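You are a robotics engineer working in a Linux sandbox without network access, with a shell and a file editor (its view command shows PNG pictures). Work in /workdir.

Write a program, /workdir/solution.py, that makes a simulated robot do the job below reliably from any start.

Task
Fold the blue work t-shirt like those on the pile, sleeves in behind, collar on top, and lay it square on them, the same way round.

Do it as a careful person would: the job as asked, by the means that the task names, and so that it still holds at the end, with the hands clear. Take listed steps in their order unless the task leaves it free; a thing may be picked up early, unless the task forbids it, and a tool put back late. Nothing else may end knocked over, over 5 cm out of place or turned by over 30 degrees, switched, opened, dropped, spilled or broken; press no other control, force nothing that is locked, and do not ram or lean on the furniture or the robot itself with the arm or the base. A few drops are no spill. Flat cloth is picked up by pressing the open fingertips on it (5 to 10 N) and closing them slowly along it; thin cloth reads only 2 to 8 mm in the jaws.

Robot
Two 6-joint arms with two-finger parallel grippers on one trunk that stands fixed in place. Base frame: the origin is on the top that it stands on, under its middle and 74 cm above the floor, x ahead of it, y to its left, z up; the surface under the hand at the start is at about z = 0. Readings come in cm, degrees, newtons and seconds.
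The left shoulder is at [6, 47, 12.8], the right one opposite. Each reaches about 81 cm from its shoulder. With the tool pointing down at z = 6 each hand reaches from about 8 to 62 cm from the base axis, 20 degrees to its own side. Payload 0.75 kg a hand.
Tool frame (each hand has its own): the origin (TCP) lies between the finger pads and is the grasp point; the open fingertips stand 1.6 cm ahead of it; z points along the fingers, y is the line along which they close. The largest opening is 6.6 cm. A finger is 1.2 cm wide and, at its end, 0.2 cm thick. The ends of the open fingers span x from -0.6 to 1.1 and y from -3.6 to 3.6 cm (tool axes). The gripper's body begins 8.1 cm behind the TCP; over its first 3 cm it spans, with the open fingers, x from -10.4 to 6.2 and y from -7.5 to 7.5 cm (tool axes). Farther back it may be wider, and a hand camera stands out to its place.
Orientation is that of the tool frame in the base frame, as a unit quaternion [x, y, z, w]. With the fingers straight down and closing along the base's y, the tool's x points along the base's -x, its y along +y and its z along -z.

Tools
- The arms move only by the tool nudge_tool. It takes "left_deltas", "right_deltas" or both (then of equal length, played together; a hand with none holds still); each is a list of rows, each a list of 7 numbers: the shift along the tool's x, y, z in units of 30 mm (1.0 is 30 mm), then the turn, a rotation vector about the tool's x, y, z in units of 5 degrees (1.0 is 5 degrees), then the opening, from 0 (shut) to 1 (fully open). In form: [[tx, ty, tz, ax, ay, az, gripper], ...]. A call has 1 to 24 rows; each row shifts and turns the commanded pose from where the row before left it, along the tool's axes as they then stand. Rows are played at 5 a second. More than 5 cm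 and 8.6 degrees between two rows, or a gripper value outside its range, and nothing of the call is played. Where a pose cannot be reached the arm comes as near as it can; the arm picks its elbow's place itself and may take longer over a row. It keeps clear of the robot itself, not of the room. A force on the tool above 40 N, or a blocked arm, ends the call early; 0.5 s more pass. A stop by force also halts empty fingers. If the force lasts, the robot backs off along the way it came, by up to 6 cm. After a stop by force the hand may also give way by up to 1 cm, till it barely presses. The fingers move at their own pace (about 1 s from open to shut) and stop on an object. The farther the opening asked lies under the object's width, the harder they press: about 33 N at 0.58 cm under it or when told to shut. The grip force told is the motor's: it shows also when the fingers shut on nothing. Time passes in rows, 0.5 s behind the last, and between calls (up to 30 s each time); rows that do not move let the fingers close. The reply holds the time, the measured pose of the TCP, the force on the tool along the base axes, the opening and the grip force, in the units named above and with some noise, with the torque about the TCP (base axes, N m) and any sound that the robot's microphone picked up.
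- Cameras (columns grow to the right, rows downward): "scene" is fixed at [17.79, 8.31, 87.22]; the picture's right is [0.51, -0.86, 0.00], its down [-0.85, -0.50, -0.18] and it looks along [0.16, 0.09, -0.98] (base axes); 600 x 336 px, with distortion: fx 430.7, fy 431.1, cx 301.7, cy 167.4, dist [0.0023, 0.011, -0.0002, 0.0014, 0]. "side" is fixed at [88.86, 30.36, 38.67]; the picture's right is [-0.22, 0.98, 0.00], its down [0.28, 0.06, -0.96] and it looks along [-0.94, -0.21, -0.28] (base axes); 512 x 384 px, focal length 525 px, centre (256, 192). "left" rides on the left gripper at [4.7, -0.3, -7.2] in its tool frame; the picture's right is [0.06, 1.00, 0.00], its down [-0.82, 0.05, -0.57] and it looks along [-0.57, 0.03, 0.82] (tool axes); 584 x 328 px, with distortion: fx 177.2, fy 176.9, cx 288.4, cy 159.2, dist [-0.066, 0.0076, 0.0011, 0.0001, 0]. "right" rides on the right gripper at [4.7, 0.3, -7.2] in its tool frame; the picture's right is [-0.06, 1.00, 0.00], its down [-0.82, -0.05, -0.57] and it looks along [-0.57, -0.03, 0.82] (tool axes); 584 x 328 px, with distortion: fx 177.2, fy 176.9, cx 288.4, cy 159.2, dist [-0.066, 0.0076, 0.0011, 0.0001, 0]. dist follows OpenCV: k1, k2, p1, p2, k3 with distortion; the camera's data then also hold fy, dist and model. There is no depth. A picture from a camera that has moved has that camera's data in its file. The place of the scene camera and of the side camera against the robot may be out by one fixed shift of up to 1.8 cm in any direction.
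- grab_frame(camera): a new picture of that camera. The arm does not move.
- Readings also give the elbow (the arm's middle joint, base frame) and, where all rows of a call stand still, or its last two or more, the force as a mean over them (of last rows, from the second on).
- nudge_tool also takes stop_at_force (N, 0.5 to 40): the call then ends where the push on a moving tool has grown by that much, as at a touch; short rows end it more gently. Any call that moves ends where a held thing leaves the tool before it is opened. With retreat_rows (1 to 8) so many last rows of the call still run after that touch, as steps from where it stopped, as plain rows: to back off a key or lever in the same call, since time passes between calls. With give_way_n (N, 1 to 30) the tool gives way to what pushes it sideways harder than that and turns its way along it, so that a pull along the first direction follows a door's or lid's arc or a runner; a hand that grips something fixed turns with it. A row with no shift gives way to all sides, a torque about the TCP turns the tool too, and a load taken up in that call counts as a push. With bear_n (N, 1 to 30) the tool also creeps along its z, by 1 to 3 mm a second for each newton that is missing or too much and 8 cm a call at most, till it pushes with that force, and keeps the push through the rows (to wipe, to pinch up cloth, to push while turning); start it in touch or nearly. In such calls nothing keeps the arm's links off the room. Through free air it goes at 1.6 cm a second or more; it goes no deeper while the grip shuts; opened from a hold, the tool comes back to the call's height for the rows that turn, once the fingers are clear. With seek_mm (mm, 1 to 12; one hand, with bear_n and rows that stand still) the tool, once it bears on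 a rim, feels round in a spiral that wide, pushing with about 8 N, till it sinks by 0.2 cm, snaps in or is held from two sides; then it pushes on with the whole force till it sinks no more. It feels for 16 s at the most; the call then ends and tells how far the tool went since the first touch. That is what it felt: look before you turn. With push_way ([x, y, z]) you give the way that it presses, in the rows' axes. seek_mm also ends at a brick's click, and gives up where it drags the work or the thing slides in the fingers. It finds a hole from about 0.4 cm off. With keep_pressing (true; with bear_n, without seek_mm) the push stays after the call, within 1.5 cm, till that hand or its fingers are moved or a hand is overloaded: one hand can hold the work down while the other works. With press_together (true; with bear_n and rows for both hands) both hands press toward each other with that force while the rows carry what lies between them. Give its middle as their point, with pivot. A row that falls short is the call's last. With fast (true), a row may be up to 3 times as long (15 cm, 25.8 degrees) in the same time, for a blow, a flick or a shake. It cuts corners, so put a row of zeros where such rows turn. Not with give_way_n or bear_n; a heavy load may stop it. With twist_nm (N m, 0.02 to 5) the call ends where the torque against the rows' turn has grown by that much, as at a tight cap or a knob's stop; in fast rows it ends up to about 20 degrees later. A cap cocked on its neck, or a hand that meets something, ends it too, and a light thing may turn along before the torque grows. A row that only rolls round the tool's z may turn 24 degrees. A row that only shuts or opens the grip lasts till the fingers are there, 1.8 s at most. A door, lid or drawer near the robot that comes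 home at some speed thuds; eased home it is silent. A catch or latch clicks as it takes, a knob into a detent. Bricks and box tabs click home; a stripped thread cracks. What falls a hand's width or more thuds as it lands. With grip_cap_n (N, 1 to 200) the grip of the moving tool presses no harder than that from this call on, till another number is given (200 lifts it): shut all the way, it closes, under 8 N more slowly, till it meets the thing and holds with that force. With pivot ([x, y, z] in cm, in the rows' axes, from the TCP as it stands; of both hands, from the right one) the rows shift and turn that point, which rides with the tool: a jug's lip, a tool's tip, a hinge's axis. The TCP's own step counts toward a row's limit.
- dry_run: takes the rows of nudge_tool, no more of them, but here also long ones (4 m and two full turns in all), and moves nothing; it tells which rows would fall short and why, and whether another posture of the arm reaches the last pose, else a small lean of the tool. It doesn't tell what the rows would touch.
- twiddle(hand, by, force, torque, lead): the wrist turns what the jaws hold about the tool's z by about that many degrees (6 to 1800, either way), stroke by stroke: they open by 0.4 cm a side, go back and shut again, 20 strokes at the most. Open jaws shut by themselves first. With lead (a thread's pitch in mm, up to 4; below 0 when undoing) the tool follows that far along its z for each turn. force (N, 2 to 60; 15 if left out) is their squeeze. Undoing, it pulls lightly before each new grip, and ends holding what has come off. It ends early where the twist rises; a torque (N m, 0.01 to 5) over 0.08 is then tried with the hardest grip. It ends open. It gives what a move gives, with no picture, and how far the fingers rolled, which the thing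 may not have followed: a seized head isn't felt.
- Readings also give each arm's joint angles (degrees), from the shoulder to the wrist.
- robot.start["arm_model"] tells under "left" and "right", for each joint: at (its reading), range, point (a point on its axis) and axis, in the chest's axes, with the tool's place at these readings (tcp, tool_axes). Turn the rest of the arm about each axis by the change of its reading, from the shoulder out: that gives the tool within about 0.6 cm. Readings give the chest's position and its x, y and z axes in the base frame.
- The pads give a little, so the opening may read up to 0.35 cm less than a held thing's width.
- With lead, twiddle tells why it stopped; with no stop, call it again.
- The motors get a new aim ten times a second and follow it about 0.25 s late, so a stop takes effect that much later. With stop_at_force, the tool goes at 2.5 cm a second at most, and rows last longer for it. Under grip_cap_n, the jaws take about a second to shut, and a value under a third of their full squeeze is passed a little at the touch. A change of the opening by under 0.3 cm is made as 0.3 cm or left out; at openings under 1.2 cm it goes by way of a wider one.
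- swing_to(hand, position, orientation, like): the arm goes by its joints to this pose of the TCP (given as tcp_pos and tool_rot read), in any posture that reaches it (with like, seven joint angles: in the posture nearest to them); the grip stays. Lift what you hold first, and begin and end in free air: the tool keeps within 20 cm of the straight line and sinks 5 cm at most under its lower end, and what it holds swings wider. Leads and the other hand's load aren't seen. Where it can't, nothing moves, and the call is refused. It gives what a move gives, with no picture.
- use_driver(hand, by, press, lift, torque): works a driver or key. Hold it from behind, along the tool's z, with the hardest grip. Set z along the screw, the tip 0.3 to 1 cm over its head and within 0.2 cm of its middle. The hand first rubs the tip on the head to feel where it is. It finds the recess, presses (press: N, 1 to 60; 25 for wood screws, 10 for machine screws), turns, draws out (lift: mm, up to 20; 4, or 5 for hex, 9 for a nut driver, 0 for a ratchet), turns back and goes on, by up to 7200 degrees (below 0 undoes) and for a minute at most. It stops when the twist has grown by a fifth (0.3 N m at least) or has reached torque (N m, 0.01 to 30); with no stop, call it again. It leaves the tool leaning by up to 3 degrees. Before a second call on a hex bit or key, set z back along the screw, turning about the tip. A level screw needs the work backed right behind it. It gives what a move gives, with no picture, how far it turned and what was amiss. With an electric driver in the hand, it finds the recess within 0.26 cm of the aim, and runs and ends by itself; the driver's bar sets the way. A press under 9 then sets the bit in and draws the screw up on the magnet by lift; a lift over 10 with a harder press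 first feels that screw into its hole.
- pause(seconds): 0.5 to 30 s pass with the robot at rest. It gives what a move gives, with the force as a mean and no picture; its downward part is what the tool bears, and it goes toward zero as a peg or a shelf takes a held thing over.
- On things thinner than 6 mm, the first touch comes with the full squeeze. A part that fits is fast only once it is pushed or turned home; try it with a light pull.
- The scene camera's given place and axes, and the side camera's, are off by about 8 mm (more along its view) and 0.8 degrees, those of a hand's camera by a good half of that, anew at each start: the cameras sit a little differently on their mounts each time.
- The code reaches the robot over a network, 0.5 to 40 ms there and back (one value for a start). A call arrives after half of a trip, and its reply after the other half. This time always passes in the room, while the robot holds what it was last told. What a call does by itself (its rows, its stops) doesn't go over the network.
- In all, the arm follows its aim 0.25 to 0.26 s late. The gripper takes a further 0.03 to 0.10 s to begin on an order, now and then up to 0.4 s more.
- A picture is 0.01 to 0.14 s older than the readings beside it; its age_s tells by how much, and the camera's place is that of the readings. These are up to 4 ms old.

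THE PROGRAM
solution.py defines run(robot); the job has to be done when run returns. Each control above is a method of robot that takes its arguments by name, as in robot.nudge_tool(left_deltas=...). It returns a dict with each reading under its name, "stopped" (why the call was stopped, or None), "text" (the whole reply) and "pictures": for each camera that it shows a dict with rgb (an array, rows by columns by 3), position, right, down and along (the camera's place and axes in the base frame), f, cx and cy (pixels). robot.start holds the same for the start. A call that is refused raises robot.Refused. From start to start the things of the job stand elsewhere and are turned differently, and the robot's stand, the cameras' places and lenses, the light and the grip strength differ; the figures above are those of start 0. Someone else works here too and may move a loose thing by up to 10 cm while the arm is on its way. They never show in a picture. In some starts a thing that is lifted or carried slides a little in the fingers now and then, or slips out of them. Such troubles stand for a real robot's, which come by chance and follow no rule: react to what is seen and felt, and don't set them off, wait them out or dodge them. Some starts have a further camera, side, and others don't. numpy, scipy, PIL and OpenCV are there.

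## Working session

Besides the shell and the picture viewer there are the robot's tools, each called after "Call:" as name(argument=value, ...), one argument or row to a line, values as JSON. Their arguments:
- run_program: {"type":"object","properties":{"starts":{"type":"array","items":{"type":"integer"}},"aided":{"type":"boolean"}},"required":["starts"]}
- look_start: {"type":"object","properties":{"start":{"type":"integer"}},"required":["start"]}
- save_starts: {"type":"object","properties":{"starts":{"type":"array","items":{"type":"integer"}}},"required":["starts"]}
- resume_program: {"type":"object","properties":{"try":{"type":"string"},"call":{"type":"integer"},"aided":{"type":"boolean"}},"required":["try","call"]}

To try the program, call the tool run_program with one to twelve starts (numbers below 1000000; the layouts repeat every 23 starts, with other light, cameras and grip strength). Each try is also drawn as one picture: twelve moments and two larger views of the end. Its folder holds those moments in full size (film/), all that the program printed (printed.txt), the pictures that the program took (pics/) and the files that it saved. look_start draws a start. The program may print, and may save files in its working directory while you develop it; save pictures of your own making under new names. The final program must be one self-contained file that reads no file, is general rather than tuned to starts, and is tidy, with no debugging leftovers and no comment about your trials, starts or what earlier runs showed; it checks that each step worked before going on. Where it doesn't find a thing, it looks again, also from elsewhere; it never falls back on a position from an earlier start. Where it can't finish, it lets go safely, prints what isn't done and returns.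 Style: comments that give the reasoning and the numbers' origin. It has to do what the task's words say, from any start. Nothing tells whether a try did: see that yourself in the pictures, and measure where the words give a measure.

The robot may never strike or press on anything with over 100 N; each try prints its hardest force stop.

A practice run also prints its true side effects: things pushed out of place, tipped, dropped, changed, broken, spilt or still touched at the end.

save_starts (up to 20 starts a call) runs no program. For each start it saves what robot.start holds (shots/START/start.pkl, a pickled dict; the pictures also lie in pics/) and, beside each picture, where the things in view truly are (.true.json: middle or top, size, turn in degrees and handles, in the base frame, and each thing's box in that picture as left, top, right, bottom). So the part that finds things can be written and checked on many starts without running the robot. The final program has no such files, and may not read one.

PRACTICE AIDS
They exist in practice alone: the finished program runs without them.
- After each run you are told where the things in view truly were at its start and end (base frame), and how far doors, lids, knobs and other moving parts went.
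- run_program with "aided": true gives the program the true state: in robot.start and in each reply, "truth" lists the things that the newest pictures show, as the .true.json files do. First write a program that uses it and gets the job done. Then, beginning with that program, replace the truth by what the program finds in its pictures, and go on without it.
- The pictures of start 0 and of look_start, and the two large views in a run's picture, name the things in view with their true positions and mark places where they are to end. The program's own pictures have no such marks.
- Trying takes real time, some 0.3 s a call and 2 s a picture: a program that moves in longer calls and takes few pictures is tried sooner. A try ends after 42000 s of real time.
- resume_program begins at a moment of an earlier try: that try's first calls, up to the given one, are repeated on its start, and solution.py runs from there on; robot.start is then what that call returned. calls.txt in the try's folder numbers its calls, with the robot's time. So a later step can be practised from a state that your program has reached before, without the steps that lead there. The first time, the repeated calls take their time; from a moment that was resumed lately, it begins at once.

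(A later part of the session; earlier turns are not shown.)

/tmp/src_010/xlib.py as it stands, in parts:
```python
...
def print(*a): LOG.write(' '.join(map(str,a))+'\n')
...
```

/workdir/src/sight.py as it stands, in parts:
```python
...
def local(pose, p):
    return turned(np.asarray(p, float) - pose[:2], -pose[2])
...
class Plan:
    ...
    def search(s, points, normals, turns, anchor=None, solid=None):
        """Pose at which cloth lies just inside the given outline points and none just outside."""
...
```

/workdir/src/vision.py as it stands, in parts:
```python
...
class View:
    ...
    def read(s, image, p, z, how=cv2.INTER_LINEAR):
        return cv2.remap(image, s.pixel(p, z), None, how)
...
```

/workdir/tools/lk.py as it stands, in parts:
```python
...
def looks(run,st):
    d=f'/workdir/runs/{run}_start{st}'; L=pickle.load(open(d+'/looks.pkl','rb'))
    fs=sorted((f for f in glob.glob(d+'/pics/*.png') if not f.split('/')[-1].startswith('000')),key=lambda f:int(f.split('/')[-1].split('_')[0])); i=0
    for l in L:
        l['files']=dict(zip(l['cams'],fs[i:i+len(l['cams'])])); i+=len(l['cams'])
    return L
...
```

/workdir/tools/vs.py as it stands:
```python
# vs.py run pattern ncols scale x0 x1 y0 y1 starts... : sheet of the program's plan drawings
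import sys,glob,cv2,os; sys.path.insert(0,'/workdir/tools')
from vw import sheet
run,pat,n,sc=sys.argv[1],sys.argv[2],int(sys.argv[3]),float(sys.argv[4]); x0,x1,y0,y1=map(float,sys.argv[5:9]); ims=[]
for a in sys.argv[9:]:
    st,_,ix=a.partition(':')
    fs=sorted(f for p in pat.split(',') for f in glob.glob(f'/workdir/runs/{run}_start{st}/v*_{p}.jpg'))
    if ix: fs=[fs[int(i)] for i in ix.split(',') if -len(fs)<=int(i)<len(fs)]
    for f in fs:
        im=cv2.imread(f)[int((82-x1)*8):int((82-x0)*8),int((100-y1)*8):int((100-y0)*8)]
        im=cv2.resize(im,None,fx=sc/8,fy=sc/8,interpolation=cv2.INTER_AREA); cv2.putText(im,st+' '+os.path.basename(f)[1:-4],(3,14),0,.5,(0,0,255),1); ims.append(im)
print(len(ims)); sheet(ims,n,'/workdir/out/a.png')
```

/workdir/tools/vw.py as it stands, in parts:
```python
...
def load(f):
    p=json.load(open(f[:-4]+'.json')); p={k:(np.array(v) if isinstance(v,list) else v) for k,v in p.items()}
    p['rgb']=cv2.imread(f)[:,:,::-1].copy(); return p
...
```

```bash
cd /workdir && python3 -c "
import cv2
im=cv2.imread('runs/022_start0/film.png'); print(im.shape)
"; cat tools/vw.py; grep -E "# truth" runs/022_start0/log.txt | cut -c1-400
```

```text
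(1000, 1280, 3)
import json, numpy as np, cv2, glob
def load(f):
    p=json.load(open(f[:-4]+'.json')); p={k:(np.array(v) if isinstance(v,list) else v) for k,v in p.items()}
    p['rgb']=cv2.imread(f)[:,:,::-1].copy(); return p
def proj(p,P):
    R=np.array([p['right'],p['down'],p['along']]); q=(np.atleast_2d(P)-p['position'])@R.T
    x=q[:,0]/q[:,2];y=q[:,1]/q[:,2]; r=x*x+y*y
    d=p.get('dist',[0]*5); k=1+d[0]*r+d[1]*r*r
    o=np.c_[p['f']*x*k+p['cx'],p.get('fy',p['f'])*y*k+p['cy']]; o[(q[:,2]<1)|(r>6)]=-99
    return o
def plane(p,o,du,dv,nu,nv,s):
    g=np.mgrid[0:int(nv*s),0:int(nu*s)].astype(float)/s
    P=np.array(o)+g[1].reshape(-1,1)*du+g[0].reshape(-1,1)*dv
    px=proj(p,P).reshape(*g[0].shape,2).astype(np.float32)
    return cv2.remap(p['rgb'][:,:,::-1],px[...,0],px[...,1],cv2.INTER_CUBIC)
def top(p,x0=70,x1=0,y0=45,y1=-45,s=10,z=0.5,grid=10,gain=1.3):
    im=plane(p,[x0,y0,z],np.array([0,-1,0]),np.array([-1,0,0]),y0-y1,x0-x1,s)
    im=np.clip(im*gain,0,255).astype(np.uint8)
    if grid:
        for x in range(-30,90,grid):
            for y in range(-100,101,grid): cv2.circle(im,(int((y0-y)*s),int((x0-x)*s)),3 if x*y==0 else 1,(0,0,255),-1)
    return im
def sheet(ims,n,fn):
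    h=max(i.shape[0] for i in ims); w=max(i.shape[1] for i in ims)
    ims=[cv2.copyMakeBorder(x,0,h-x.shape[0],0,w-x.shape[1],0) for x in ims]
    while len(ims)%n: ims.append(ims[0]*0)
    cv2.imwrite(fn,np.vstack([np.hstack(ims[i:i+n]) for i in range(0,len(ims),n)]))
  # truth {'centre': [41.1, 7.0, 4.4], 'own_corners': [[38.7, 0.5, 0.1], [48.7, 18.9, 0.8], [49.0, 8.7, 0.1], [46.2, 5.9, 0.1]], 'neck': [50.9, 9.6, 0.1], 'lies_open': 0.14, 'top_z': 11.7, 'corners': [[30.9, 13.9, 3.5], [37.7, -5.2, 0.9], [56.1, 4.4, 0.7], [48.7, 18.9, 0.8]]}
  # truth {'centre': [41.1, 7.0, 4.4], 'own_corners': [[38.7, 0.5, 0.1], [48.7, 18.9, 0.8], [49.0, 8.7, 0.1], [46.2, 5.9, 0.1]], 'neck': [50.9, 9.6, 0.1], 'lies_open': 0.14, 'top_z': 11.7, 'corners': [[30.9, 13.9, 3.5], [37.7, -5.2, 0.9], [56.1, 4.4, 0.7], [48.7, 18.9, 0.8]]}
  # truth {'centre': [31.0, 32.9, 12.9], 'own_corners': [[42.4, 34.5, 8.8], [34.6, 37.1, 46.6], [31.8, 36.3, 1.0], [20.9, 10.1, 0.1]], 'neck': [27.4, 25.4, 0.2], 'lies_open': 0.2, 'top_z': 49.8, 'corners': [[17.6, 10.3, 0.8], [36.9, 12.5, 0.6], [40.6, 39.1, 18.7], [28.5, 42.6, 15.0]]}
  # truth {'centre': [54.9, -5.0, 1.4], 'own_corners': [[39.9, 1.1, 0.2], [66.7, 26.4, 3.0], [31.5, 10.3, 0.3], [62.7, -42.2, 4.5]], 'neck': [39.7, -24.4, 0.2], 'lies_open': 0.54, 'top_z': 6.3, 'corners': [[31.8, 12.9, 0.6], [42.4, -31.8, 0.5], [63.5, -44.1, 3.9], [67.9, 30.7, 4.2]]}
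  # truth {'centre': [31.1, -0.3, 0.3], 'own_corners': [[48.6, 36.3, 0.2], [13.0, 29.3, 3.6], [21.6, -15.3, 0.1], [61.7, -15.2, -4.4]], 'neck': [31.1, -30.0, 0.2], 'lies_open': 0.83, 'top_z': 4.0, 'corners': [[9.4, 31.0, 1.3], [12.4, -27.2, 1.3], [60.4, -19.9, 0.1], [48.6, 36.3, 0.2]]}
  # truth {'centre': [46.0, -2.0, 28.7], 'own_corners': [[26.2, 2.5, 18.0], [58.4, -15.5, 16.4], [64.1, -12.4, 22.3], [23.1, 8.2, 18.3]], 'neck': [49.0, -4.4, 9.4], 'lies_open': 0.11, 'top_z': 46.0, 'corners': [[22.7, 4.6, 31.4], [70.1, -13.7, 22.8], [70.9, -11.7, 21.9], [24.0, 12.7, 17.4]]}
  # truth {'centre': [34.5, -22.3, 0.9], 'own_corners': [[16.3, -10.9, 0.2], [53.2, -23.0, 0.2], [56.3, -24.7, 1.2], [15.2, -6.1, 0.3]], 'neck': [45.6, -5.9, 0.2], 'lies_open': 0.51, 'top_z': 3.1, 'corners': [[6.5, -26.9, 1.0], [46.8, -45.8, 0.6], [61.0, -20.1, 0.5], [14.9, -0.4, 0.5]]}
  # truth {'centre': [34.5, -22.3, 0.9], 'own_corners': [[16.3, -10.9, 0.2], [53.2, -23.0, 0.2], [56.3, -24.7, 1.2], [15.2, -6.1, 0.3]], 'neck': [45.6, -5.9, 0.2], 'lies_open': 0.51, 'top_z': 3.1, 'corners': [[6.5, -26.9, 1.0], [46.8, -45.8, 0.6], [61.0, -20.1, 0.5], [14.9, -0.4, 0.5]]}
  # truth {'centre': [34.5, -22.3, 0.9], 'own_corners': [[16.3, -10.9, 0.2], [53.2, -23.0, 0.2], [56.3, -24.7, 1.2], [15.2, -6.1, 0.3]], 'neck': [45.6, -5.9, 0.2], 'lies_open': 0.51, 'top_z': 3.1, 'corners': [[6.5, -26.9, 1.0], [46.8, -45.8, 0.6], [61.0, -20.1, 0.5], [14.9, -0.4, 0.5]]}
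  # truth {'centre': [34.5, -22.3, 0.9], 'own_corners': [[16.3, -10.9, 0.2], [53.2, -23.0, 0.2], [56.3, -24.7, 1.2], [15.2, -6.1, 0.3]], 'neck': [45.6, -5.9, 0.2], 'lies_open': 0.51, 'top_z': 3.1, 'corners': [[6.5, -26.9, 1.0], [46.8, -45.8, 0.6], [61.0, -20.1, 0.5], [14.9, -0.4, 0.5]]}
  # truth {'centre': [26.5, 17.4, 38.6], 'own_corners': [[24.4, 5.3, 34.9], [25.4, 16.8, 15.9], [28.7, 22.8, 8.5], [22.8, 27.8, 39.8]], 'neck': [26.5, 38.6, 41.0], 'lies_open': 0.1, 'top_z': 58.5, 'corners': [[23.2, 39.4, 54.3], [21.1, 5.8, 43.0], [31.9, 5.2, 24.3], [25.1, 40.9, 33.6]]}
  # truth {'centre': [46.0, 18.9, 19.8], 'own_corners': [[47.1, 6.4, 14.2], [34.0, 19.4, 7.7], [29.1, 23.1, 6.2], [43.5, 29.5, 19.3]], 'neck': [47.7, 41.8, 21.7], 'lies_open': 0.17, 'top_z': 38.1, 'corners': [[29.5, 24.2, 6.3], [41.1, 5.9, 5.5], [51.9, 4.7, 14.7], [48.1, 43.1, 13.6]]}
  # truth {'centre': [36.8, 18.4, 7.4], 'own_corners': [[44.9, 7.5, 7.3], [34.0, 19.3, 7.5], [28.9, 23.0, 6.0], [34.9, 29.0, 6.8]], 'neck': [35.5, 40.7, 6.1], 'lies_open': 0.31, 'top_z': 11.2, 'corners': [[20.1, 38.4, 6.6], [24.5, 3.7, 8.2], [50.2, 2.1, 6.3], [46.6, 40.9, 7.6]]}
  # truth {'centre': [36.9, 18.4, 7.3], 'own_corners': [[45.0, 7.4, 7.2], [34.1, 19.2, 7.6], [28.9, 23.0, 6.0], [35.0, 28.9, 6.6]], 'neck': [35.7, 40.8, 6.1], 'lies_open': 0.31, 'top_z': 11.2, 'corners': [[20.5, 38.7, 6.3], [23.8, 4.0, 7.9], [50.3, 2.1, 5.9], [46.8, 40.9, 7.6]]}
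  # truth {'centre': [36.9, 18.4, 7.3], 'own_corners': [[45.0, 7.4, 7.2], [34.1, 19.2, 7.6], [28.9, 23.0, 6.0], [35.0, 28.9, 6.6]], 'neck': [35.7, 40.8, 6.1], 'lies_open': 0.31, 'top_z': 11.2, 'corners': [[20.5, 38.7, 6.3], [23.8, 4.0, 7.9], [50.3, 2.1, 5.9], [46.8, 40.9, 7.6]]}
  # truth {'centre': [32.3, 16.4, 7.3], 'own_corners': [[43.8, 9.1, 7.2], [29.3, 16.1, 7.5], [23.2, 17.8, 6.0], [26.7, 25.5, 6.6]], 'neck': [23.1, 36.9, 6.1], 'lies_open': 0.32, 'top_z': 11.2, 'corners': [[9.6, 29.4, 6.3], [25.2, -1.8, 7.9], [50.6, 6.1, 5.8], [33.3, 41.0, 7.5]]}
  # truth {'centre': [40.5, 59.3, 7.3], 'own_corners': [[48.6, 70.3, 7.0], [40.6, 56.3, 7.5], [38.5, 50.3, 6.0], [31.1, 54.4, 6.5]], 'neck': [19.5, 51.4, 6.1], 'lies_open': 0.32, 'top_z': 11.1, 'corners': [[16.0, 61.9, 7.5], [26.1, 37.6, 6.4], [58.2, 50.3, 7.2], [52.4, 76.8, 5.9]]}
  # truth {'centre': [41.0, 62.0, 7.3], 'own_corners': [[50.3, 71.9, 7.0], [40.7, 59.0, 7.5], [37.9, 53.2, 6.0], [31.1, 58.1, 6.5]], 'neck': [19.2, 56.5, 6.1], 'lies_open': 0.32, 'top_z': 11.1, 'corners': [[17.0, 67.3, 7.5], [24.2, 42.0, 6.3], [57.6, 51.0, 7.2], [54.8, 77.9, 5.9]]}
  # truth {'centre': [41.0, 62.0, 7.3], 'own_corners': [[50.3, 71.9, 7.0], [40.7, 59.0, 7.5], [37.9, 53.2, 6.0], [31.1, 58.1, 6.5]], 'neck': [19.2, 56.5, 6.1], 'lies_open': 0.32, 'top_z': 11.1, 'corners': [[17.0, 67.3, 7.5], [24.2, 42.0, 6.3], [57.6, 51.0, 7.2], [54.8, 77.9, 5.9]]}
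  # truth {'centre': [41.0, 62.0, 7.3], 'own_corners': [[50.3, 71.9, 7.0], [40.7, 59.0, 7.5], [37.9, 53.2, 6.0], [31.1, 58.1, 6.5]], 'neck': [19.2, 56.5, 6.1], 'lies_open': 0.32, 'top_z': 11.1, 'corners': [[17.0, 67.3, 7.5], [24.2, 42.0, 6.3], [57.6, 51.0, 7.2], [54.8, 77.9, 5.9]]}
```

View /workdir/runs/022_start0/film.png

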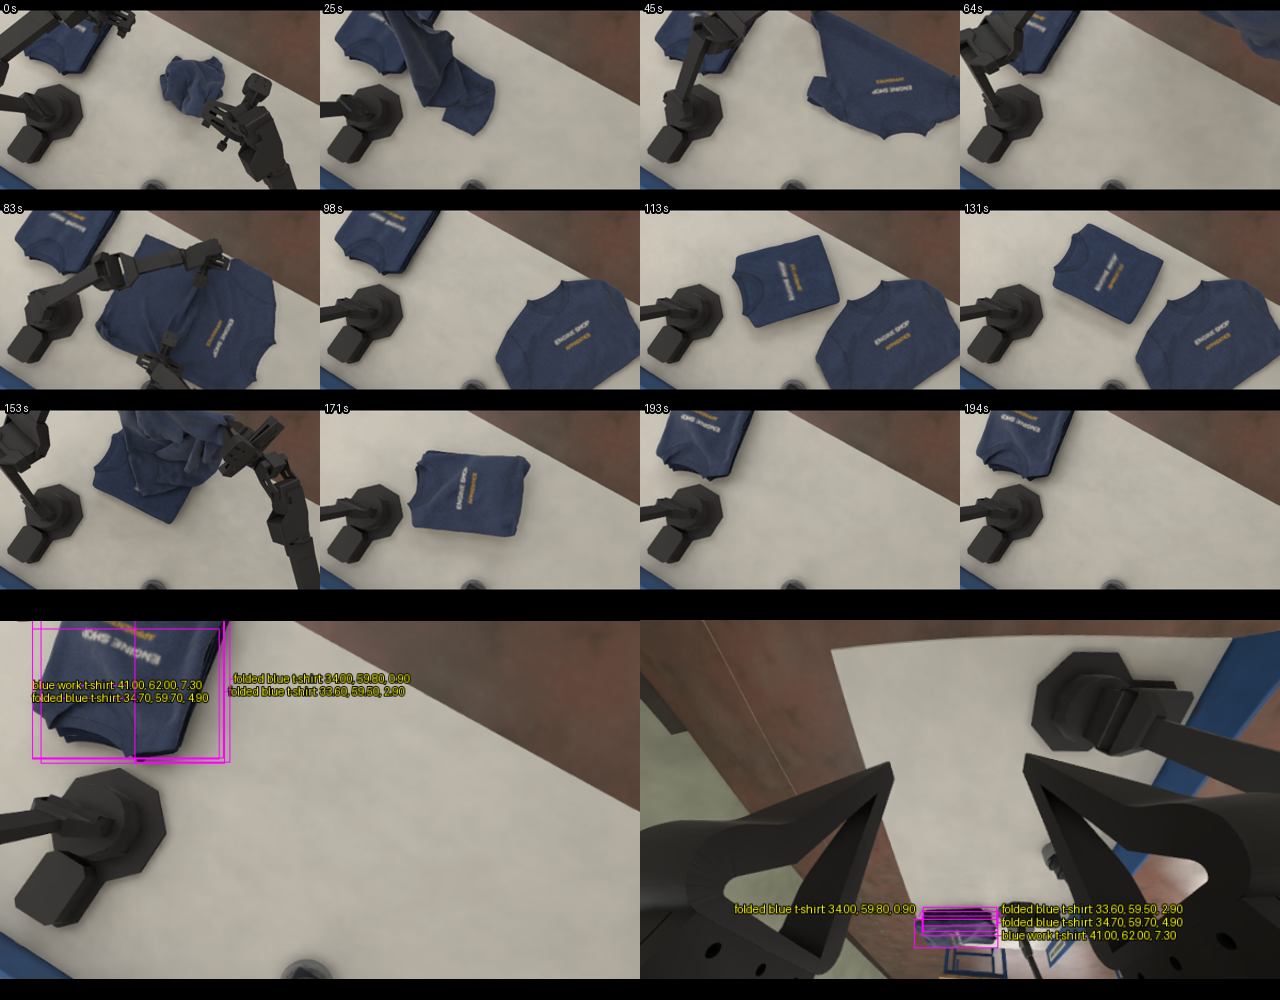

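```bash
cd /workdir && cat > tools/nt.py <<'E'
# nt.py run starts: the packet against the top slab (truth)
import sys,pickle,numpy as np,re
sys.path.insert(0,'/workdir/src')
from sight import local,wrap
for st in sys.argv[2:]:
    L=pickle.load(open(f'/workdir/runs/{sys.argv[1]}_start{st}/looks.pkl','rb'))
    slab=None
    for i,l in enumerate(L):
        t=l['truth']
        if 'slab2' in t or 'slab2.0' in t: slab=t.get('slab2',t.get('slab2.0')); age=i
        if l['tag']=='done' and slab:
            p=np.r_[slab['centre'][:2],slab['yaw']]; te=t['tee']; sd=l['side']
            f=lambda q:np.round(local(p,np.array(q)[:2])*[sd if sd>0 else -1,1],1).tolist()
            c=sorted([f(q) for q in te['corners']],key=lambda q:(q[1]<0,q[0]))
            print(st,i,'age',i-age,'neck',f(te['neck']),'corners',c,'mid',f(te['centre']),te['centre'][2],'top',te['top_z'],te.get('size'),te.get('yaw'))
    if st==sys.argv[2]: print(slab, te)
E
python3 tools/nt.py 022 0 3 7 8 9 10 12
```

```text
0 13 age 0 neck [0.3, 15.6] corners [[-15.0, 14.3], [11.4, 15.1], [-13.5, -20.5], [12.9, -23.8]] mid [0.3, -6.8] 7.3 top 11.2 None None
0 18 age 0 neck [0.6, 15.8] corners [[-14.6, 14.5], [11.7, 15.3], [-14.0, -20.1], [12.8, -23.9]] mid [0.7, -6.7] 7.3 top 11.1 None None
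{'name': 'folded blue t-shirt', 'centre': [34.7, 59.7, 4.9], 'size': [28.6, 37.2, 2.0], 'yaw': 104.0, 'tilt': 0, 'foot_top_z': [3.9, 5.9]} {'name': 'blue work t-shirt', 'centre': [41.0, 62.0, 7.3], 'corners': [[17.0, 67.3, 7.5], [24.2, 42.0, 6.3], [57.6, 51.0, 7.2], [54.8, 77.9, 5.9]], 'top_z': 11.1, 'own_corners': [[50.3, 71.9, 7.0], [40.7, 59.0, 7.5], [37.9, 53.2, 6.0], [31.1, 58.1, 6.5]], 'lies_open': 0.32, 'neck': [19.2, 56.5, 6.1]}
3 14 age 0 neck [-0.5, 17.4] corners [[-14.2, 12.2], [10.0, 16.9], [-12.4, -18.8], [10.6, -17.9]] mid [-1.1, -2.1] 7.4 top 10.5 None None
3 21 age 3 neck [10.6, -2.3] corners [[-2.7, 3.7], [-23.0, -19.4], [-6.3, -35.2], [17.9, -11.2]] mid [-3.5, -15.8] 7.3 top 10.5 None None
7 23 age 0 neck [-0.4, 15.6] corners [[-15.3, 13.3], [11.6, 15.6], [-14.3, -18.4], [13.0, -17.9]] mid [-1.2, -3.4] 7.3 top 11.8 None None
7 30 age 0 neck [-0.1, 15.4] corners [[-14.9, 14.0], [11.8, 15.5], [-13.8, -19.2], [13.2, -18.2]] mid [-1.0, -3.5] 7.2 top 11.6 None None
8 21 age 0 neck [0.5, 15.5] corners [[-15.3, 13.4], [11.4, 13.9], [-13.8, -17.7], [11.5, -17.5]] mid [-1.2, -4.0] 7.5 top 12.4 None None
8 25 age 2 neck [-26.0, 1.5] corners [[-19.6, 10.4], [-31.4, -13.5], [-3.2, -26.6], [8.6, -4.1]] mid [-9.5, -9.1] 7.5 top 12.2 None None
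9 26 age 0 neck [-0.1, 15.3] corners [[-12.8, 14.7], [12.1, 16.4], [-13.5, -19.2], [13.8, -23.7]] mid [0.6, -6.7] 7.4 top 11.7 None None
9 32 age 4 neck [-25.9, 4.5] corners [[-20.4, 15.4], [-32.0, -6.7], [-3.4, -25.0], [14.7, -4.6]] mid [-6.7, -6.6] 7.3 top 11.6 None None
10 23 age 0 neck [-1.6, 14.7] corners [[-9.2, 17.1], [11.2, 13.4], [-14.2, -19.9], [12.5, -22.1]] mid [-0.1, -7.3] 7.8 top 13.2 None None
10 27 age 0 neck [-1.5, 14.7] corners [[-12.2, 14.1], [10.6, 14.1], [-12.9, -21.4], [12.3, -22.3]] mid [0.1, -7.4] 7.7 top 12.8 None None
12 15 age 0 neck [-0.3, 14.4] corners [[-13.4, 15.0], [12.0, 14.1], [-13.5, -19.7], [12.8, -21.1]] mid [-0.1, -4.6] 7.3 top 10.5 None None
12 21 age 5 neck [5.7, -11.8] corners [[5.4, 1.2], [-29.4, -1.2], [-28.8, -27.4], [6.2, -24.1]] mid [-13.3, -13.3] 7.3 top 10.4 None None
```

```bash
cd /workdir && for s in 0 3 7 8 9 10 12; do echo == $s; grep -B1 -E " doubled " runs/022_start$s/log.txt | grep doubled | head -1| cut -c1-420; grep -A5 -E " ready " runs/022_start$s/log.txt | grep "^t=" | cut -c1-200; done
```

```text
== 0
  # 6 doubled {'pose': [45.7, -3.11, -28.47], 'raw': [44.54, -2.29, -22.73], 'top': [45.7, -3.11, -29.27], 'share': 0.97, 'length': 38.85, 'ink': [-0.07, -18.19, 0.6], 'left': [-26.7, -29.4, -23.8], 'right': [38.3, 23.5, 21.1]} area 1706 dots [[28.0, -6.0], [15.3, -29.3]]
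t=143.3 w=2374 n=20 P[28.0, -6.0, 1.2, -118.5] t12 e[0.3, -0.2, 0.6] F[3.0, -5.0, 7.0] o0.42 N[15.3, -29.3, 1.5, 61.5] t0 e[0.2, 0.6, 0.6] F[-2.0, -1.0, 13.0] o0.58
t=148.6 w=2516 n=28 P[24.9, 33.3, 56.9, -86.3] t44 e[0.1, -0.2, -0.0] F[1.0, -2.0, -7.0] o0.38 N[26.6, 6.0, 56.9, 93.7] t85 e[-0.2, -0.0, -0.5] F[-6.0, -14.0, -16.0] o0.58
t=149.9 w=2561 n=28 P[24.9, 33.3, 56.9, -86.3] t44 e[-0.1, -0.1, 0.0] F[3.0, -0.0, 3.0] o0.38 N[26.6, 6.0, 56.9, 93.7] t85 e[-0.2, -0.0, -0.3] F[-6.0, -14.0, -15.0] o0.58
== 3
  # 8 doubled {'pose': [41.34, -3.93, -27.94], 'raw': [40.29, -2.41, -27.26], 'top': [41.34, -3.93, -25.86], 'share': 0.72, 'length': 35.77, 'ink': [-0.92, -17.54, 6.45], 'left': [-21.7, -21.9, -20.2], 'right': [27.8, 27.3, 23.4]} area 1527 dots [[23.6, -7.0], [12.8, -27.4]]
t=137.2 w=1950 n=20 P[23.6, -7.0, 1.2, -117.9] t12 e[0.3, -0.2, 0.4] F[-2.0, 3.0, 8.0] o0.49 N[12.8, -27.4, 1.5, 62.1] t0 e[0.4, 0.4, 0.6] F[-3.0, -4.0, 19.0] o0.64
t=142.6 w=2099 n=27 P[27.3, 32.3, 56.9, -92.5] t46 e[0.1, -0.4, -0.2] F[0.0, -2.0, -7.0] o0.43 N[26.2, 8.4, 56.9, 87.5] t89 e[-0.0, 0.3, -0.7] F[-6.0, -14.0, -14.0] o0.62
t=143.7 w=2129 n=27 P[27.3, 32.3, 56.9, -92.5] t46 e[0.0, -0.4, -0.2] F[0.0, -4.0, -5.0] o0.43 N[26.2, 8.4, 56.9, 87.5] t89 e[-0.0, 0.3, -0.7] F[-6.0, -13.0, -12.0] o0.62
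== 7
  # 15 doubled {'pose': [41.06, -2.38, -24.73], 'raw': [41.98, -3.23, -27.02], 'top': [41.06, -2.38, -24.14], 'share': 0.97, 'length': 37.91, 'ink': [-0.04, -18.75, 1.11], 'left': [-23.8, -25.6, -22.4], 'right': [49.5, 33.7, 23.7]} area 1721 dots [[23.6, -6.4], [13.4, -28.5]]
t=276.9 w=4284 n=20 P[23.6, -6.4, 1.2, -114.7] t12 e[0.1, -0.4, 0.9] F[-3.0, 4.0, 12.0] o0.64 N[13.4, -28.5, 1.5, 65.3] t0 e[0.3, 0.4, 0.5] F[-0.0, 2.0, 17.0] o0.72
t=282.5 w=4348 n=27 P[27.3, 31.2, 56.9, -86.3] t47 e[-0.0, -0.4, -0.5] F[4.0, -1.0, 2.0] o0.64 N[28.9, 6.1, 56.9, 93.7] t87 e[0.0, 0.1, -0.4] F[-2.0, -8.0, -6.0] o0.72
t=283.6 w=4361 n=27 P[27.3, 31.2, 56.9, -86.3] t47 e[-0.1, -0.4, -0.5] F[3.0, -1.0, 3.0] o0.64 N[28.9, 6.1, 56.9, 93.7] t87 e[0.0, 0.1, -0.4] F[-3.0, -7.0, -5.0] o0.72
== 8
  # 13 doubled {'pose': [39.78, -2.28, -24.15], 'raw': [40.74, -2.87, -27.49], 'top': [39.78, -2.28, -23.3], 'share': 1.0, 'length': 36.31, 'ink': [-0.46, -18.49, 1.73], 'left': [-23.9, -22.8, -21.0], 'right': [50.5, 38.2, 23.8]} area 1514 dots [[22.3, -6.5], [13.3, -26.6]]
t=239.0 w=3959 n=20 P[22.3, -6.5, 1.2, -114.1] t12 e[-0.0, -0.3, 1.2] F[-1.0, 1.0, 8.0] o0.65 N[13.3, -26.6, 1.5, 65.9] t0 e[0.5, 0.8, 0.7] F[-2.0, -2.0, 20.0] o0.73
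t=244.5 w=4034 n=27 P[26.9, 32.1, 56.9, -92.4] t46 e[0.5, 0.5, -0.3] F[2.0, -5.0, -0.0] o0.62 N[25.9, 9.3, 56.9, 87.6] t91 e[-0.3, -0.2, -0.2] F[-3.0, -6.0, -6.0] o0.65
t=245.6 w=4048 n=27 P[26.9, 32.1, 56.9, -92.4] t46 e[0.6, 0.5, -0.3] F[4.0, -4.0, 9.0] o0.62 N[25.9, 9.3, 56.9, 87.6] t91 e[-0.3, -0.2, -0.2] F[-3.0, -4.0, -4.0] o0.65
== 9
  # 18 doubled {'pose': [39.83, -1.29, -25.15], 'raw': [41.35, -2.04, -27.26], 'top': [39.83, -1.29, -22.48], 'share': 1.0, 'length': 37.84, 'ink': [0.51, -18.4, 2.97], 'left': [-22.6, -22.4, -18.8], 'right': [47.8, 28.7, 23.7]} area 1633 dots [[22.3, -5.2], [12.1, -27.0]]
t=323.9 w=4915 n=19 P[22.3, -5.2, 1.2, -115.1] t12 e[0.6, -0.1, 0.4] F[0.0, -0.0, 10.0] o0.4 N[12.1, -27.0, 1.5, 64.9] t0 e[0.1, 0.2, 0.6] F[-0.0, -0.0, 4.0] o0.83
t=329.2 w=4978 n=27 P[26.7, 32.9, 56.9, -90.7] t46 e[-0.1, -0.4, -0.1] F[4.0, -4.0, 10.0] o0.4 N[26.4, 8.0, 56.9, 89.3] t89 e[-0.3, 0.3, -0.6] F[-6.0, -14.0, -14.0] o0.77
t=330.3 w=4992 n=27 P[26.7, 32.9, 56.9, -90.7] t46 e[-0.1, -0.4, -0.1] F[2.0, -4.0, 10.0] o0.4 N[26.4, 8.0, 56.9, 89.3] t89 e[-0.3, 0.3, -0.5] F[-6.0, -14.0, -13.0] o0.77
== 10
  # 15 doubled {'pose': [42.11, -2.38, -27.92], 'raw': [43.31, -3.18, -28.93], 'top': [42.11, -2.38, -25.38], 'share': 0.97, 'length': 36.69, 'ink': [0.62, -18.54, 2.52], 'left': [-22.4, -23.6, -21.0], 'right': [47.4, 29.0, 24.0]} area 1593 dots [[24.4, -5.4], [13.4, -26.2]]
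t=255.1 w=4197 n=19 P[24.4, -5.4, 1.2, -117.9] t12 e[0.9, -0.3, 0.6] F[-0.0, 0.0, 11.0] o0.43 N[13.4, -26.2, 1.5, 62.1] t0 e[0.0, 0.3, 0.5] F[-0.0, -1.0, 13.0] o0.72
t=260.6 w=4257 n=27 P[26.9, 30.3, 56.9, -86.3] t47 e[-0.1, -0.4, 0.0] F[4.0, -5.0, 14.0] o0.38 N[28.5, 6.1, 56.9, 93.7] t86 e[-0.1, 0.2, -0.9] F[-6.0, -12.0, -12.0] o0.7
t=261.8 w=4267 n=27 P[26.9, 30.3, 56.9, -86.3] t47 e[-0.1, -0.4, 0.0] F[5.0, -5.0, 13.0] o0.38 N[28.5, 6.1, 56.9, 93.7] t86 e[-0.1, 0.2, -0.8] F[-6.0, -12.0, -11.0] o0.7
== 12
  # 8 doubled {'pose': [44.25, -3.18, -30.26], 'raw': [43.79, -2.87, -29.88], 'top': [44.25, -3.18, -29.94], 'share': 0.97, 'length': 38.61, 'ink': [0.07, -18.36, -0.14], 'left': [-23.8, -28.2, -22.3], 'right': [26.8, 27.3, 23.5]} area 1763 dots [[26.4, -5.5], [13.7, -27.4]]
t=157.6 w=2210 n=19 P[26.4, -5.5, 1.2, -120.3] t12 e[1.0, -0.3, 0.8] F[-1.0, 3.0, 11.0] o0.43 N[13.7, -27.4, 1.5, 59.7] t0 e[0.3, 0.5, 0.5] F[-2.0, -1.0, 15.0] o0.39
t=163.0 w=2354 n=27 P[26.9, 32.8, 56.9, -92.2] t46 e[-0.0, -0.4, -0.1] F[-1.0, -2.0, -6.0] o0.39 N[25.9, 6.8, 56.9, 87.8] t86 e[0.0, 0.5, -0.9] F[-7.0, -16.0, -15.0] o0.35
t=164.1 w=2376 n=27 P[26.9, 32.8, 56.9, -92.2] t46 e[-0.0, -0.4, -0.1] F[-0.0, -2.0, -6.0] o0.39 N[25.9, 6.8, 56.9, 87.8] t86 e[0.0, 0.5, -0.9] F[-6.0, -15.0, -15.0] o0.35
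```

```bash
cd /workdir && cat > tools/hm.py <<'E'
# hm.py run starts: true corners in the frame of the true shirt at each tagged look
import sys,pickle,numpy as np,re
sys.path.insert(0,'/workdir/src')
from sight import local,wrap,angle
for st in sys.argv[2:]:
    L=pickle.load(open(f'/workdir/runs/{sys.argv[1]}_start{st}/looks.pkl','rb'))
    log=open(f'/workdir/runs/{sys.argv[1]}_start{st}/log.txt').read()
    for i,l in enumerate(L):
        if l['tag'] in('ready','done','tuck') and 'tee' in l['truth']:
            te=l['truth']['tee']; sd=l['side']; m=np.array([1,sd])
            if l['tag']=='ready': pose=np.array(eval(re.search(r"# %d ready \{'pose': (\[[^]]*\])"%i,log)[1])); nk=np.array(eval(re.search(r"# %d ready .*'neck': (\[[^]]*\])"%i,log)[1]))
            elif l['tag']=='tuck': pose=None
            else: pose=nk
            if pose is None: continue
            f=lambda q:np.round(local(pose,np.array(q)[:2]*m)*[1,-1],1).tolist()+[q[2]]
            print(st,l['tag'],'neck',f(te['neck']),'own',[f(q) for q in te['own_corners']],'top',te['top_z'])
            if l['tag']=='done': break
E
python3 tools/hm.py 022 0 3 7 8 9 10 12
```

```text
0 ready neck [1.2, 2.5, 0.2] own [[-22.1, 20.9, 0.2], [16.1, 13.9, 0.2], [19.6, 13.9, 1.2], [-25.4, 17.2, 0.3]] top 3.1
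0 done neck [0.8, 2.5, 6.1] own [[7.9, 36.4, 7.2], [-2.2, 23.9, 7.6], [-7.2, 19.8, 6.0], [-0.7, 14.3, 6.6]] top 11.2
3 ready neck [-0.1, -0.2, 0.3] own [[18.6, 14.1, 0.2], [-18.4, 12.3, 0.2], [-15.2, 13.1, 0.9], [26.7, 14.3, 0.1]] top 3.6
3 done neck [-0.4, 0.1, 6.1] own [[-3.1, 6.9, 6.2], [-7.5, 8.2, 6.4], [-13.0, 13.0, 6.9], [-1.7, 16.7, 6.0]] top 10.5
7 ready neck [0.7, 1.8, 0.2] own [[-20.0, 9.6, 0.3], [20.2, 17.8, 0.4], [25.9, 17.3, 0.1], [-26.3, 14.5, 0.5]] top 3.9
7 done neck [0.1, 1.9, 6.1] own [[-10.4, 7.5, 6.8], [-0.9, 14.2, 6.7], [-5.8, 18.7, 6.0], [-0.0, 13.7, 6.8]] top 11.8
8 ready neck [0.5, 1.8, 0.2] own [[-21.4, 9.5, 0.6], [23.0, 13.6, -1.6], [24.3, 15.2, -3.7], [-20.2, 12.6, 1.5]] top 3.7
8 done neck [0.9, 2.1, 6.1] own [[-7.9, 8.0, 7.1], [-2.4, 13.5, 7.8], [-4.9, 20.8, 6.0], [-0.4, 15.8, 7.1]] top 12.4
9 ready neck [0.6, 1.3, 0.2] own [[-18.3, 16.6, 0.2], [21.1, 18.6, 0.2], [27.5, 14.6, 0.1], [-14.4, 14.2, 0.3]] top 4.3
9 done neck [-0.1, 2.3, 6.1] own [[5.2, 32.7, 8.1], [0.9, 28.1, 6.3], [-5.3, 18.9, 6.0], [0.1, 17.2, 6.5]] top 11.7
10 ready neck [0.6, 1.4, 0.2] own [[-18.8, 12.9, 0.9], [22.0, 16.5, 0.2], [25.8, 15.6, 0.1], [-16.4, 13.1, 1.0]] top 3.7
10 done neck [-0.4, 2.6, 6.0] own [[6.0, 25.1, 7.9], [-4.1, 30.9, 6.1], [-4.8, 19.9, 6.0], [-0.5, 18.9, 7.4]] top 13.2
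12 ready neck [0.2, 1.5, 0.2] own [[21.1, 15.0, 0.2], [-20.4, 16.0, 0.2], [-25.9, 15.2, 0.1], [24.5, 13.2, 0.1]] top 3.0
12 done neck [-0.3, 3.1, 6.1] own [[0.0, 14.9, 6.7], [-3.7, 12.1, 7.4], [0.5, 15.6, 7.7], [-4.2, 19.6, 6.0]] top 10.5
```

```bash
cd /workdir && python3 tools/vs.py 022 lobe1,sleeve 6 3 0 80 -55 55 1 5 16
```

```text
27
```

View /workdir/out/a.png

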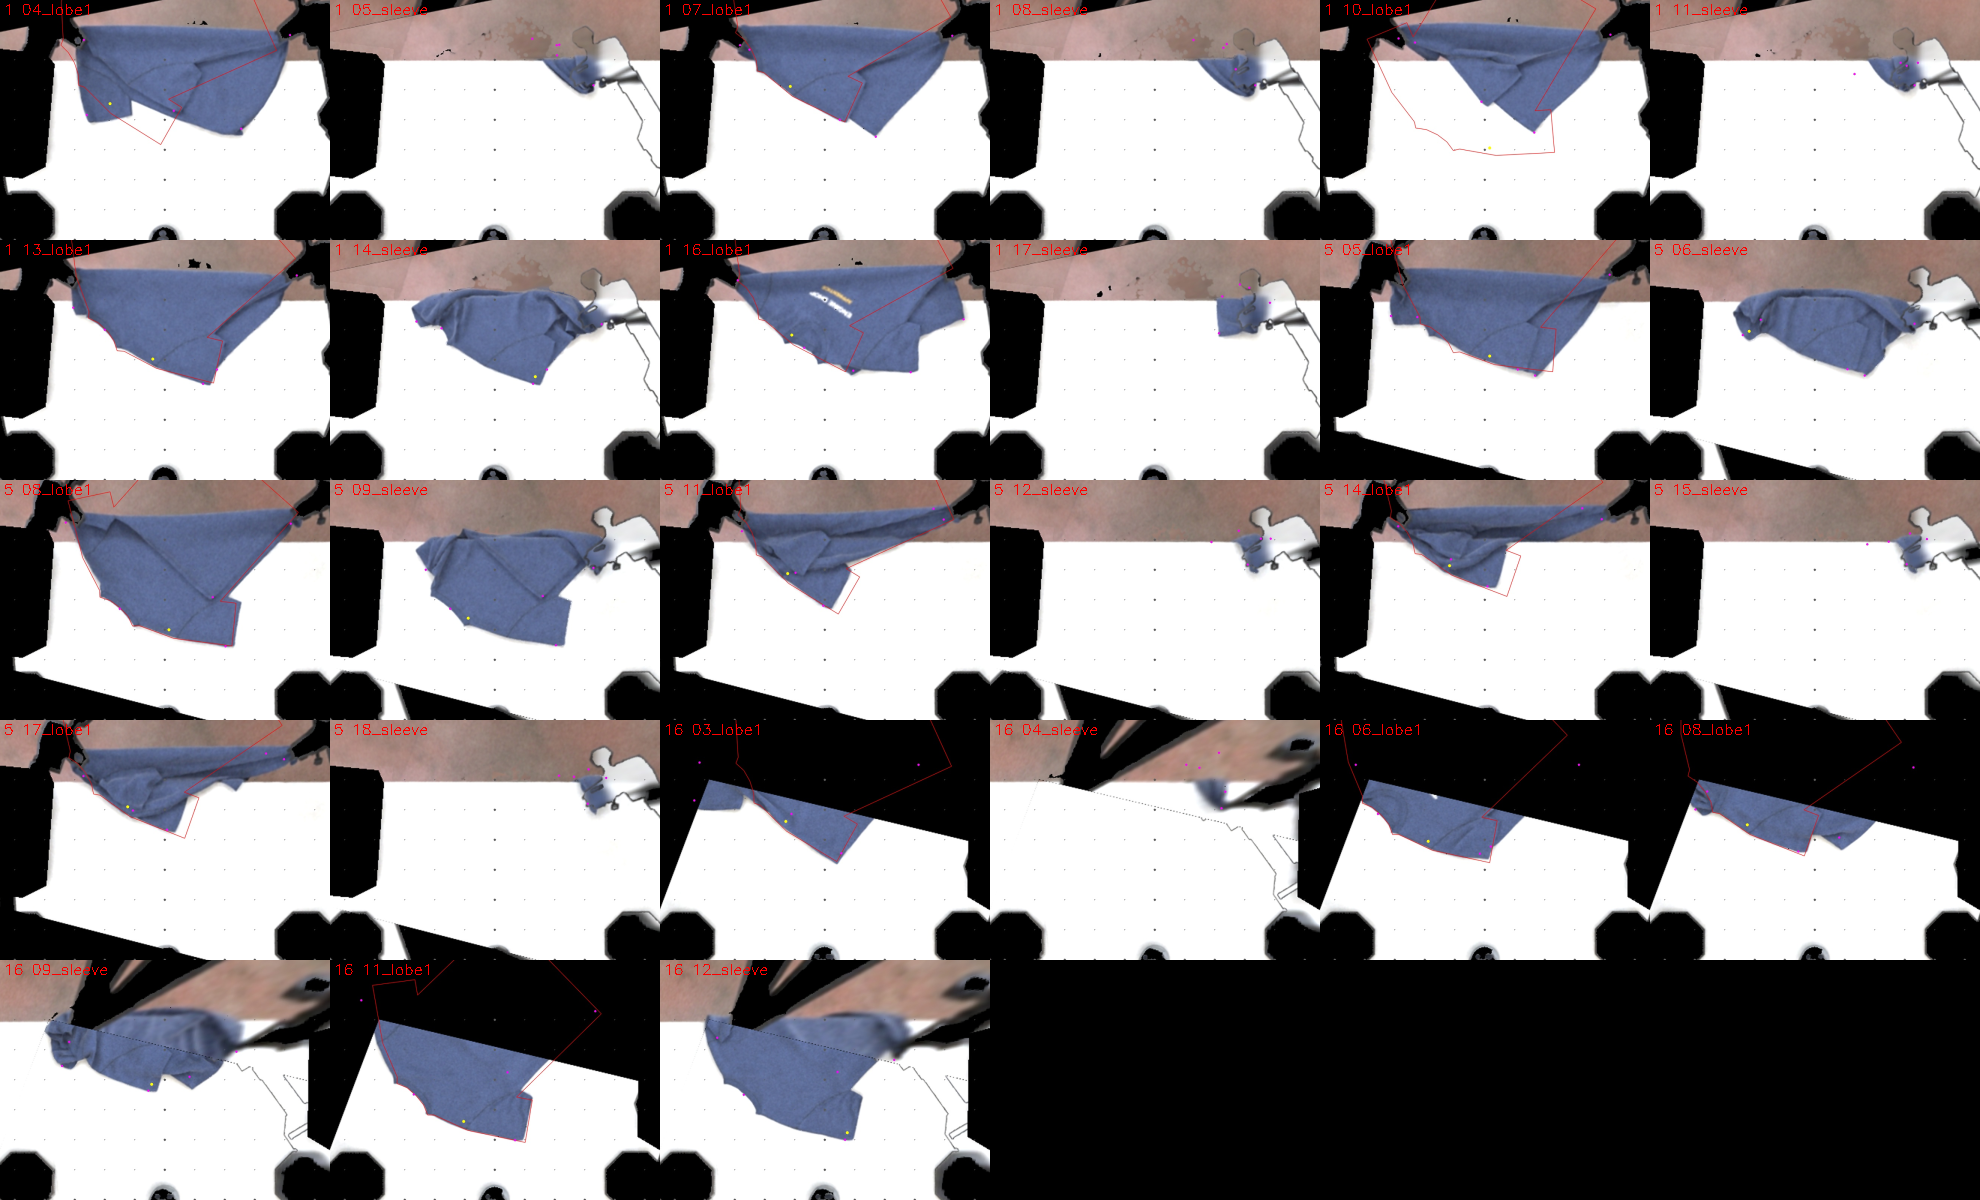

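```bash
cd /workdir && python3 tools/vs.py 022 lobe1,laid 7 2.6 0 80 -52 52 2 7 8 9 10 14 0 3 12
```

```text
33
```

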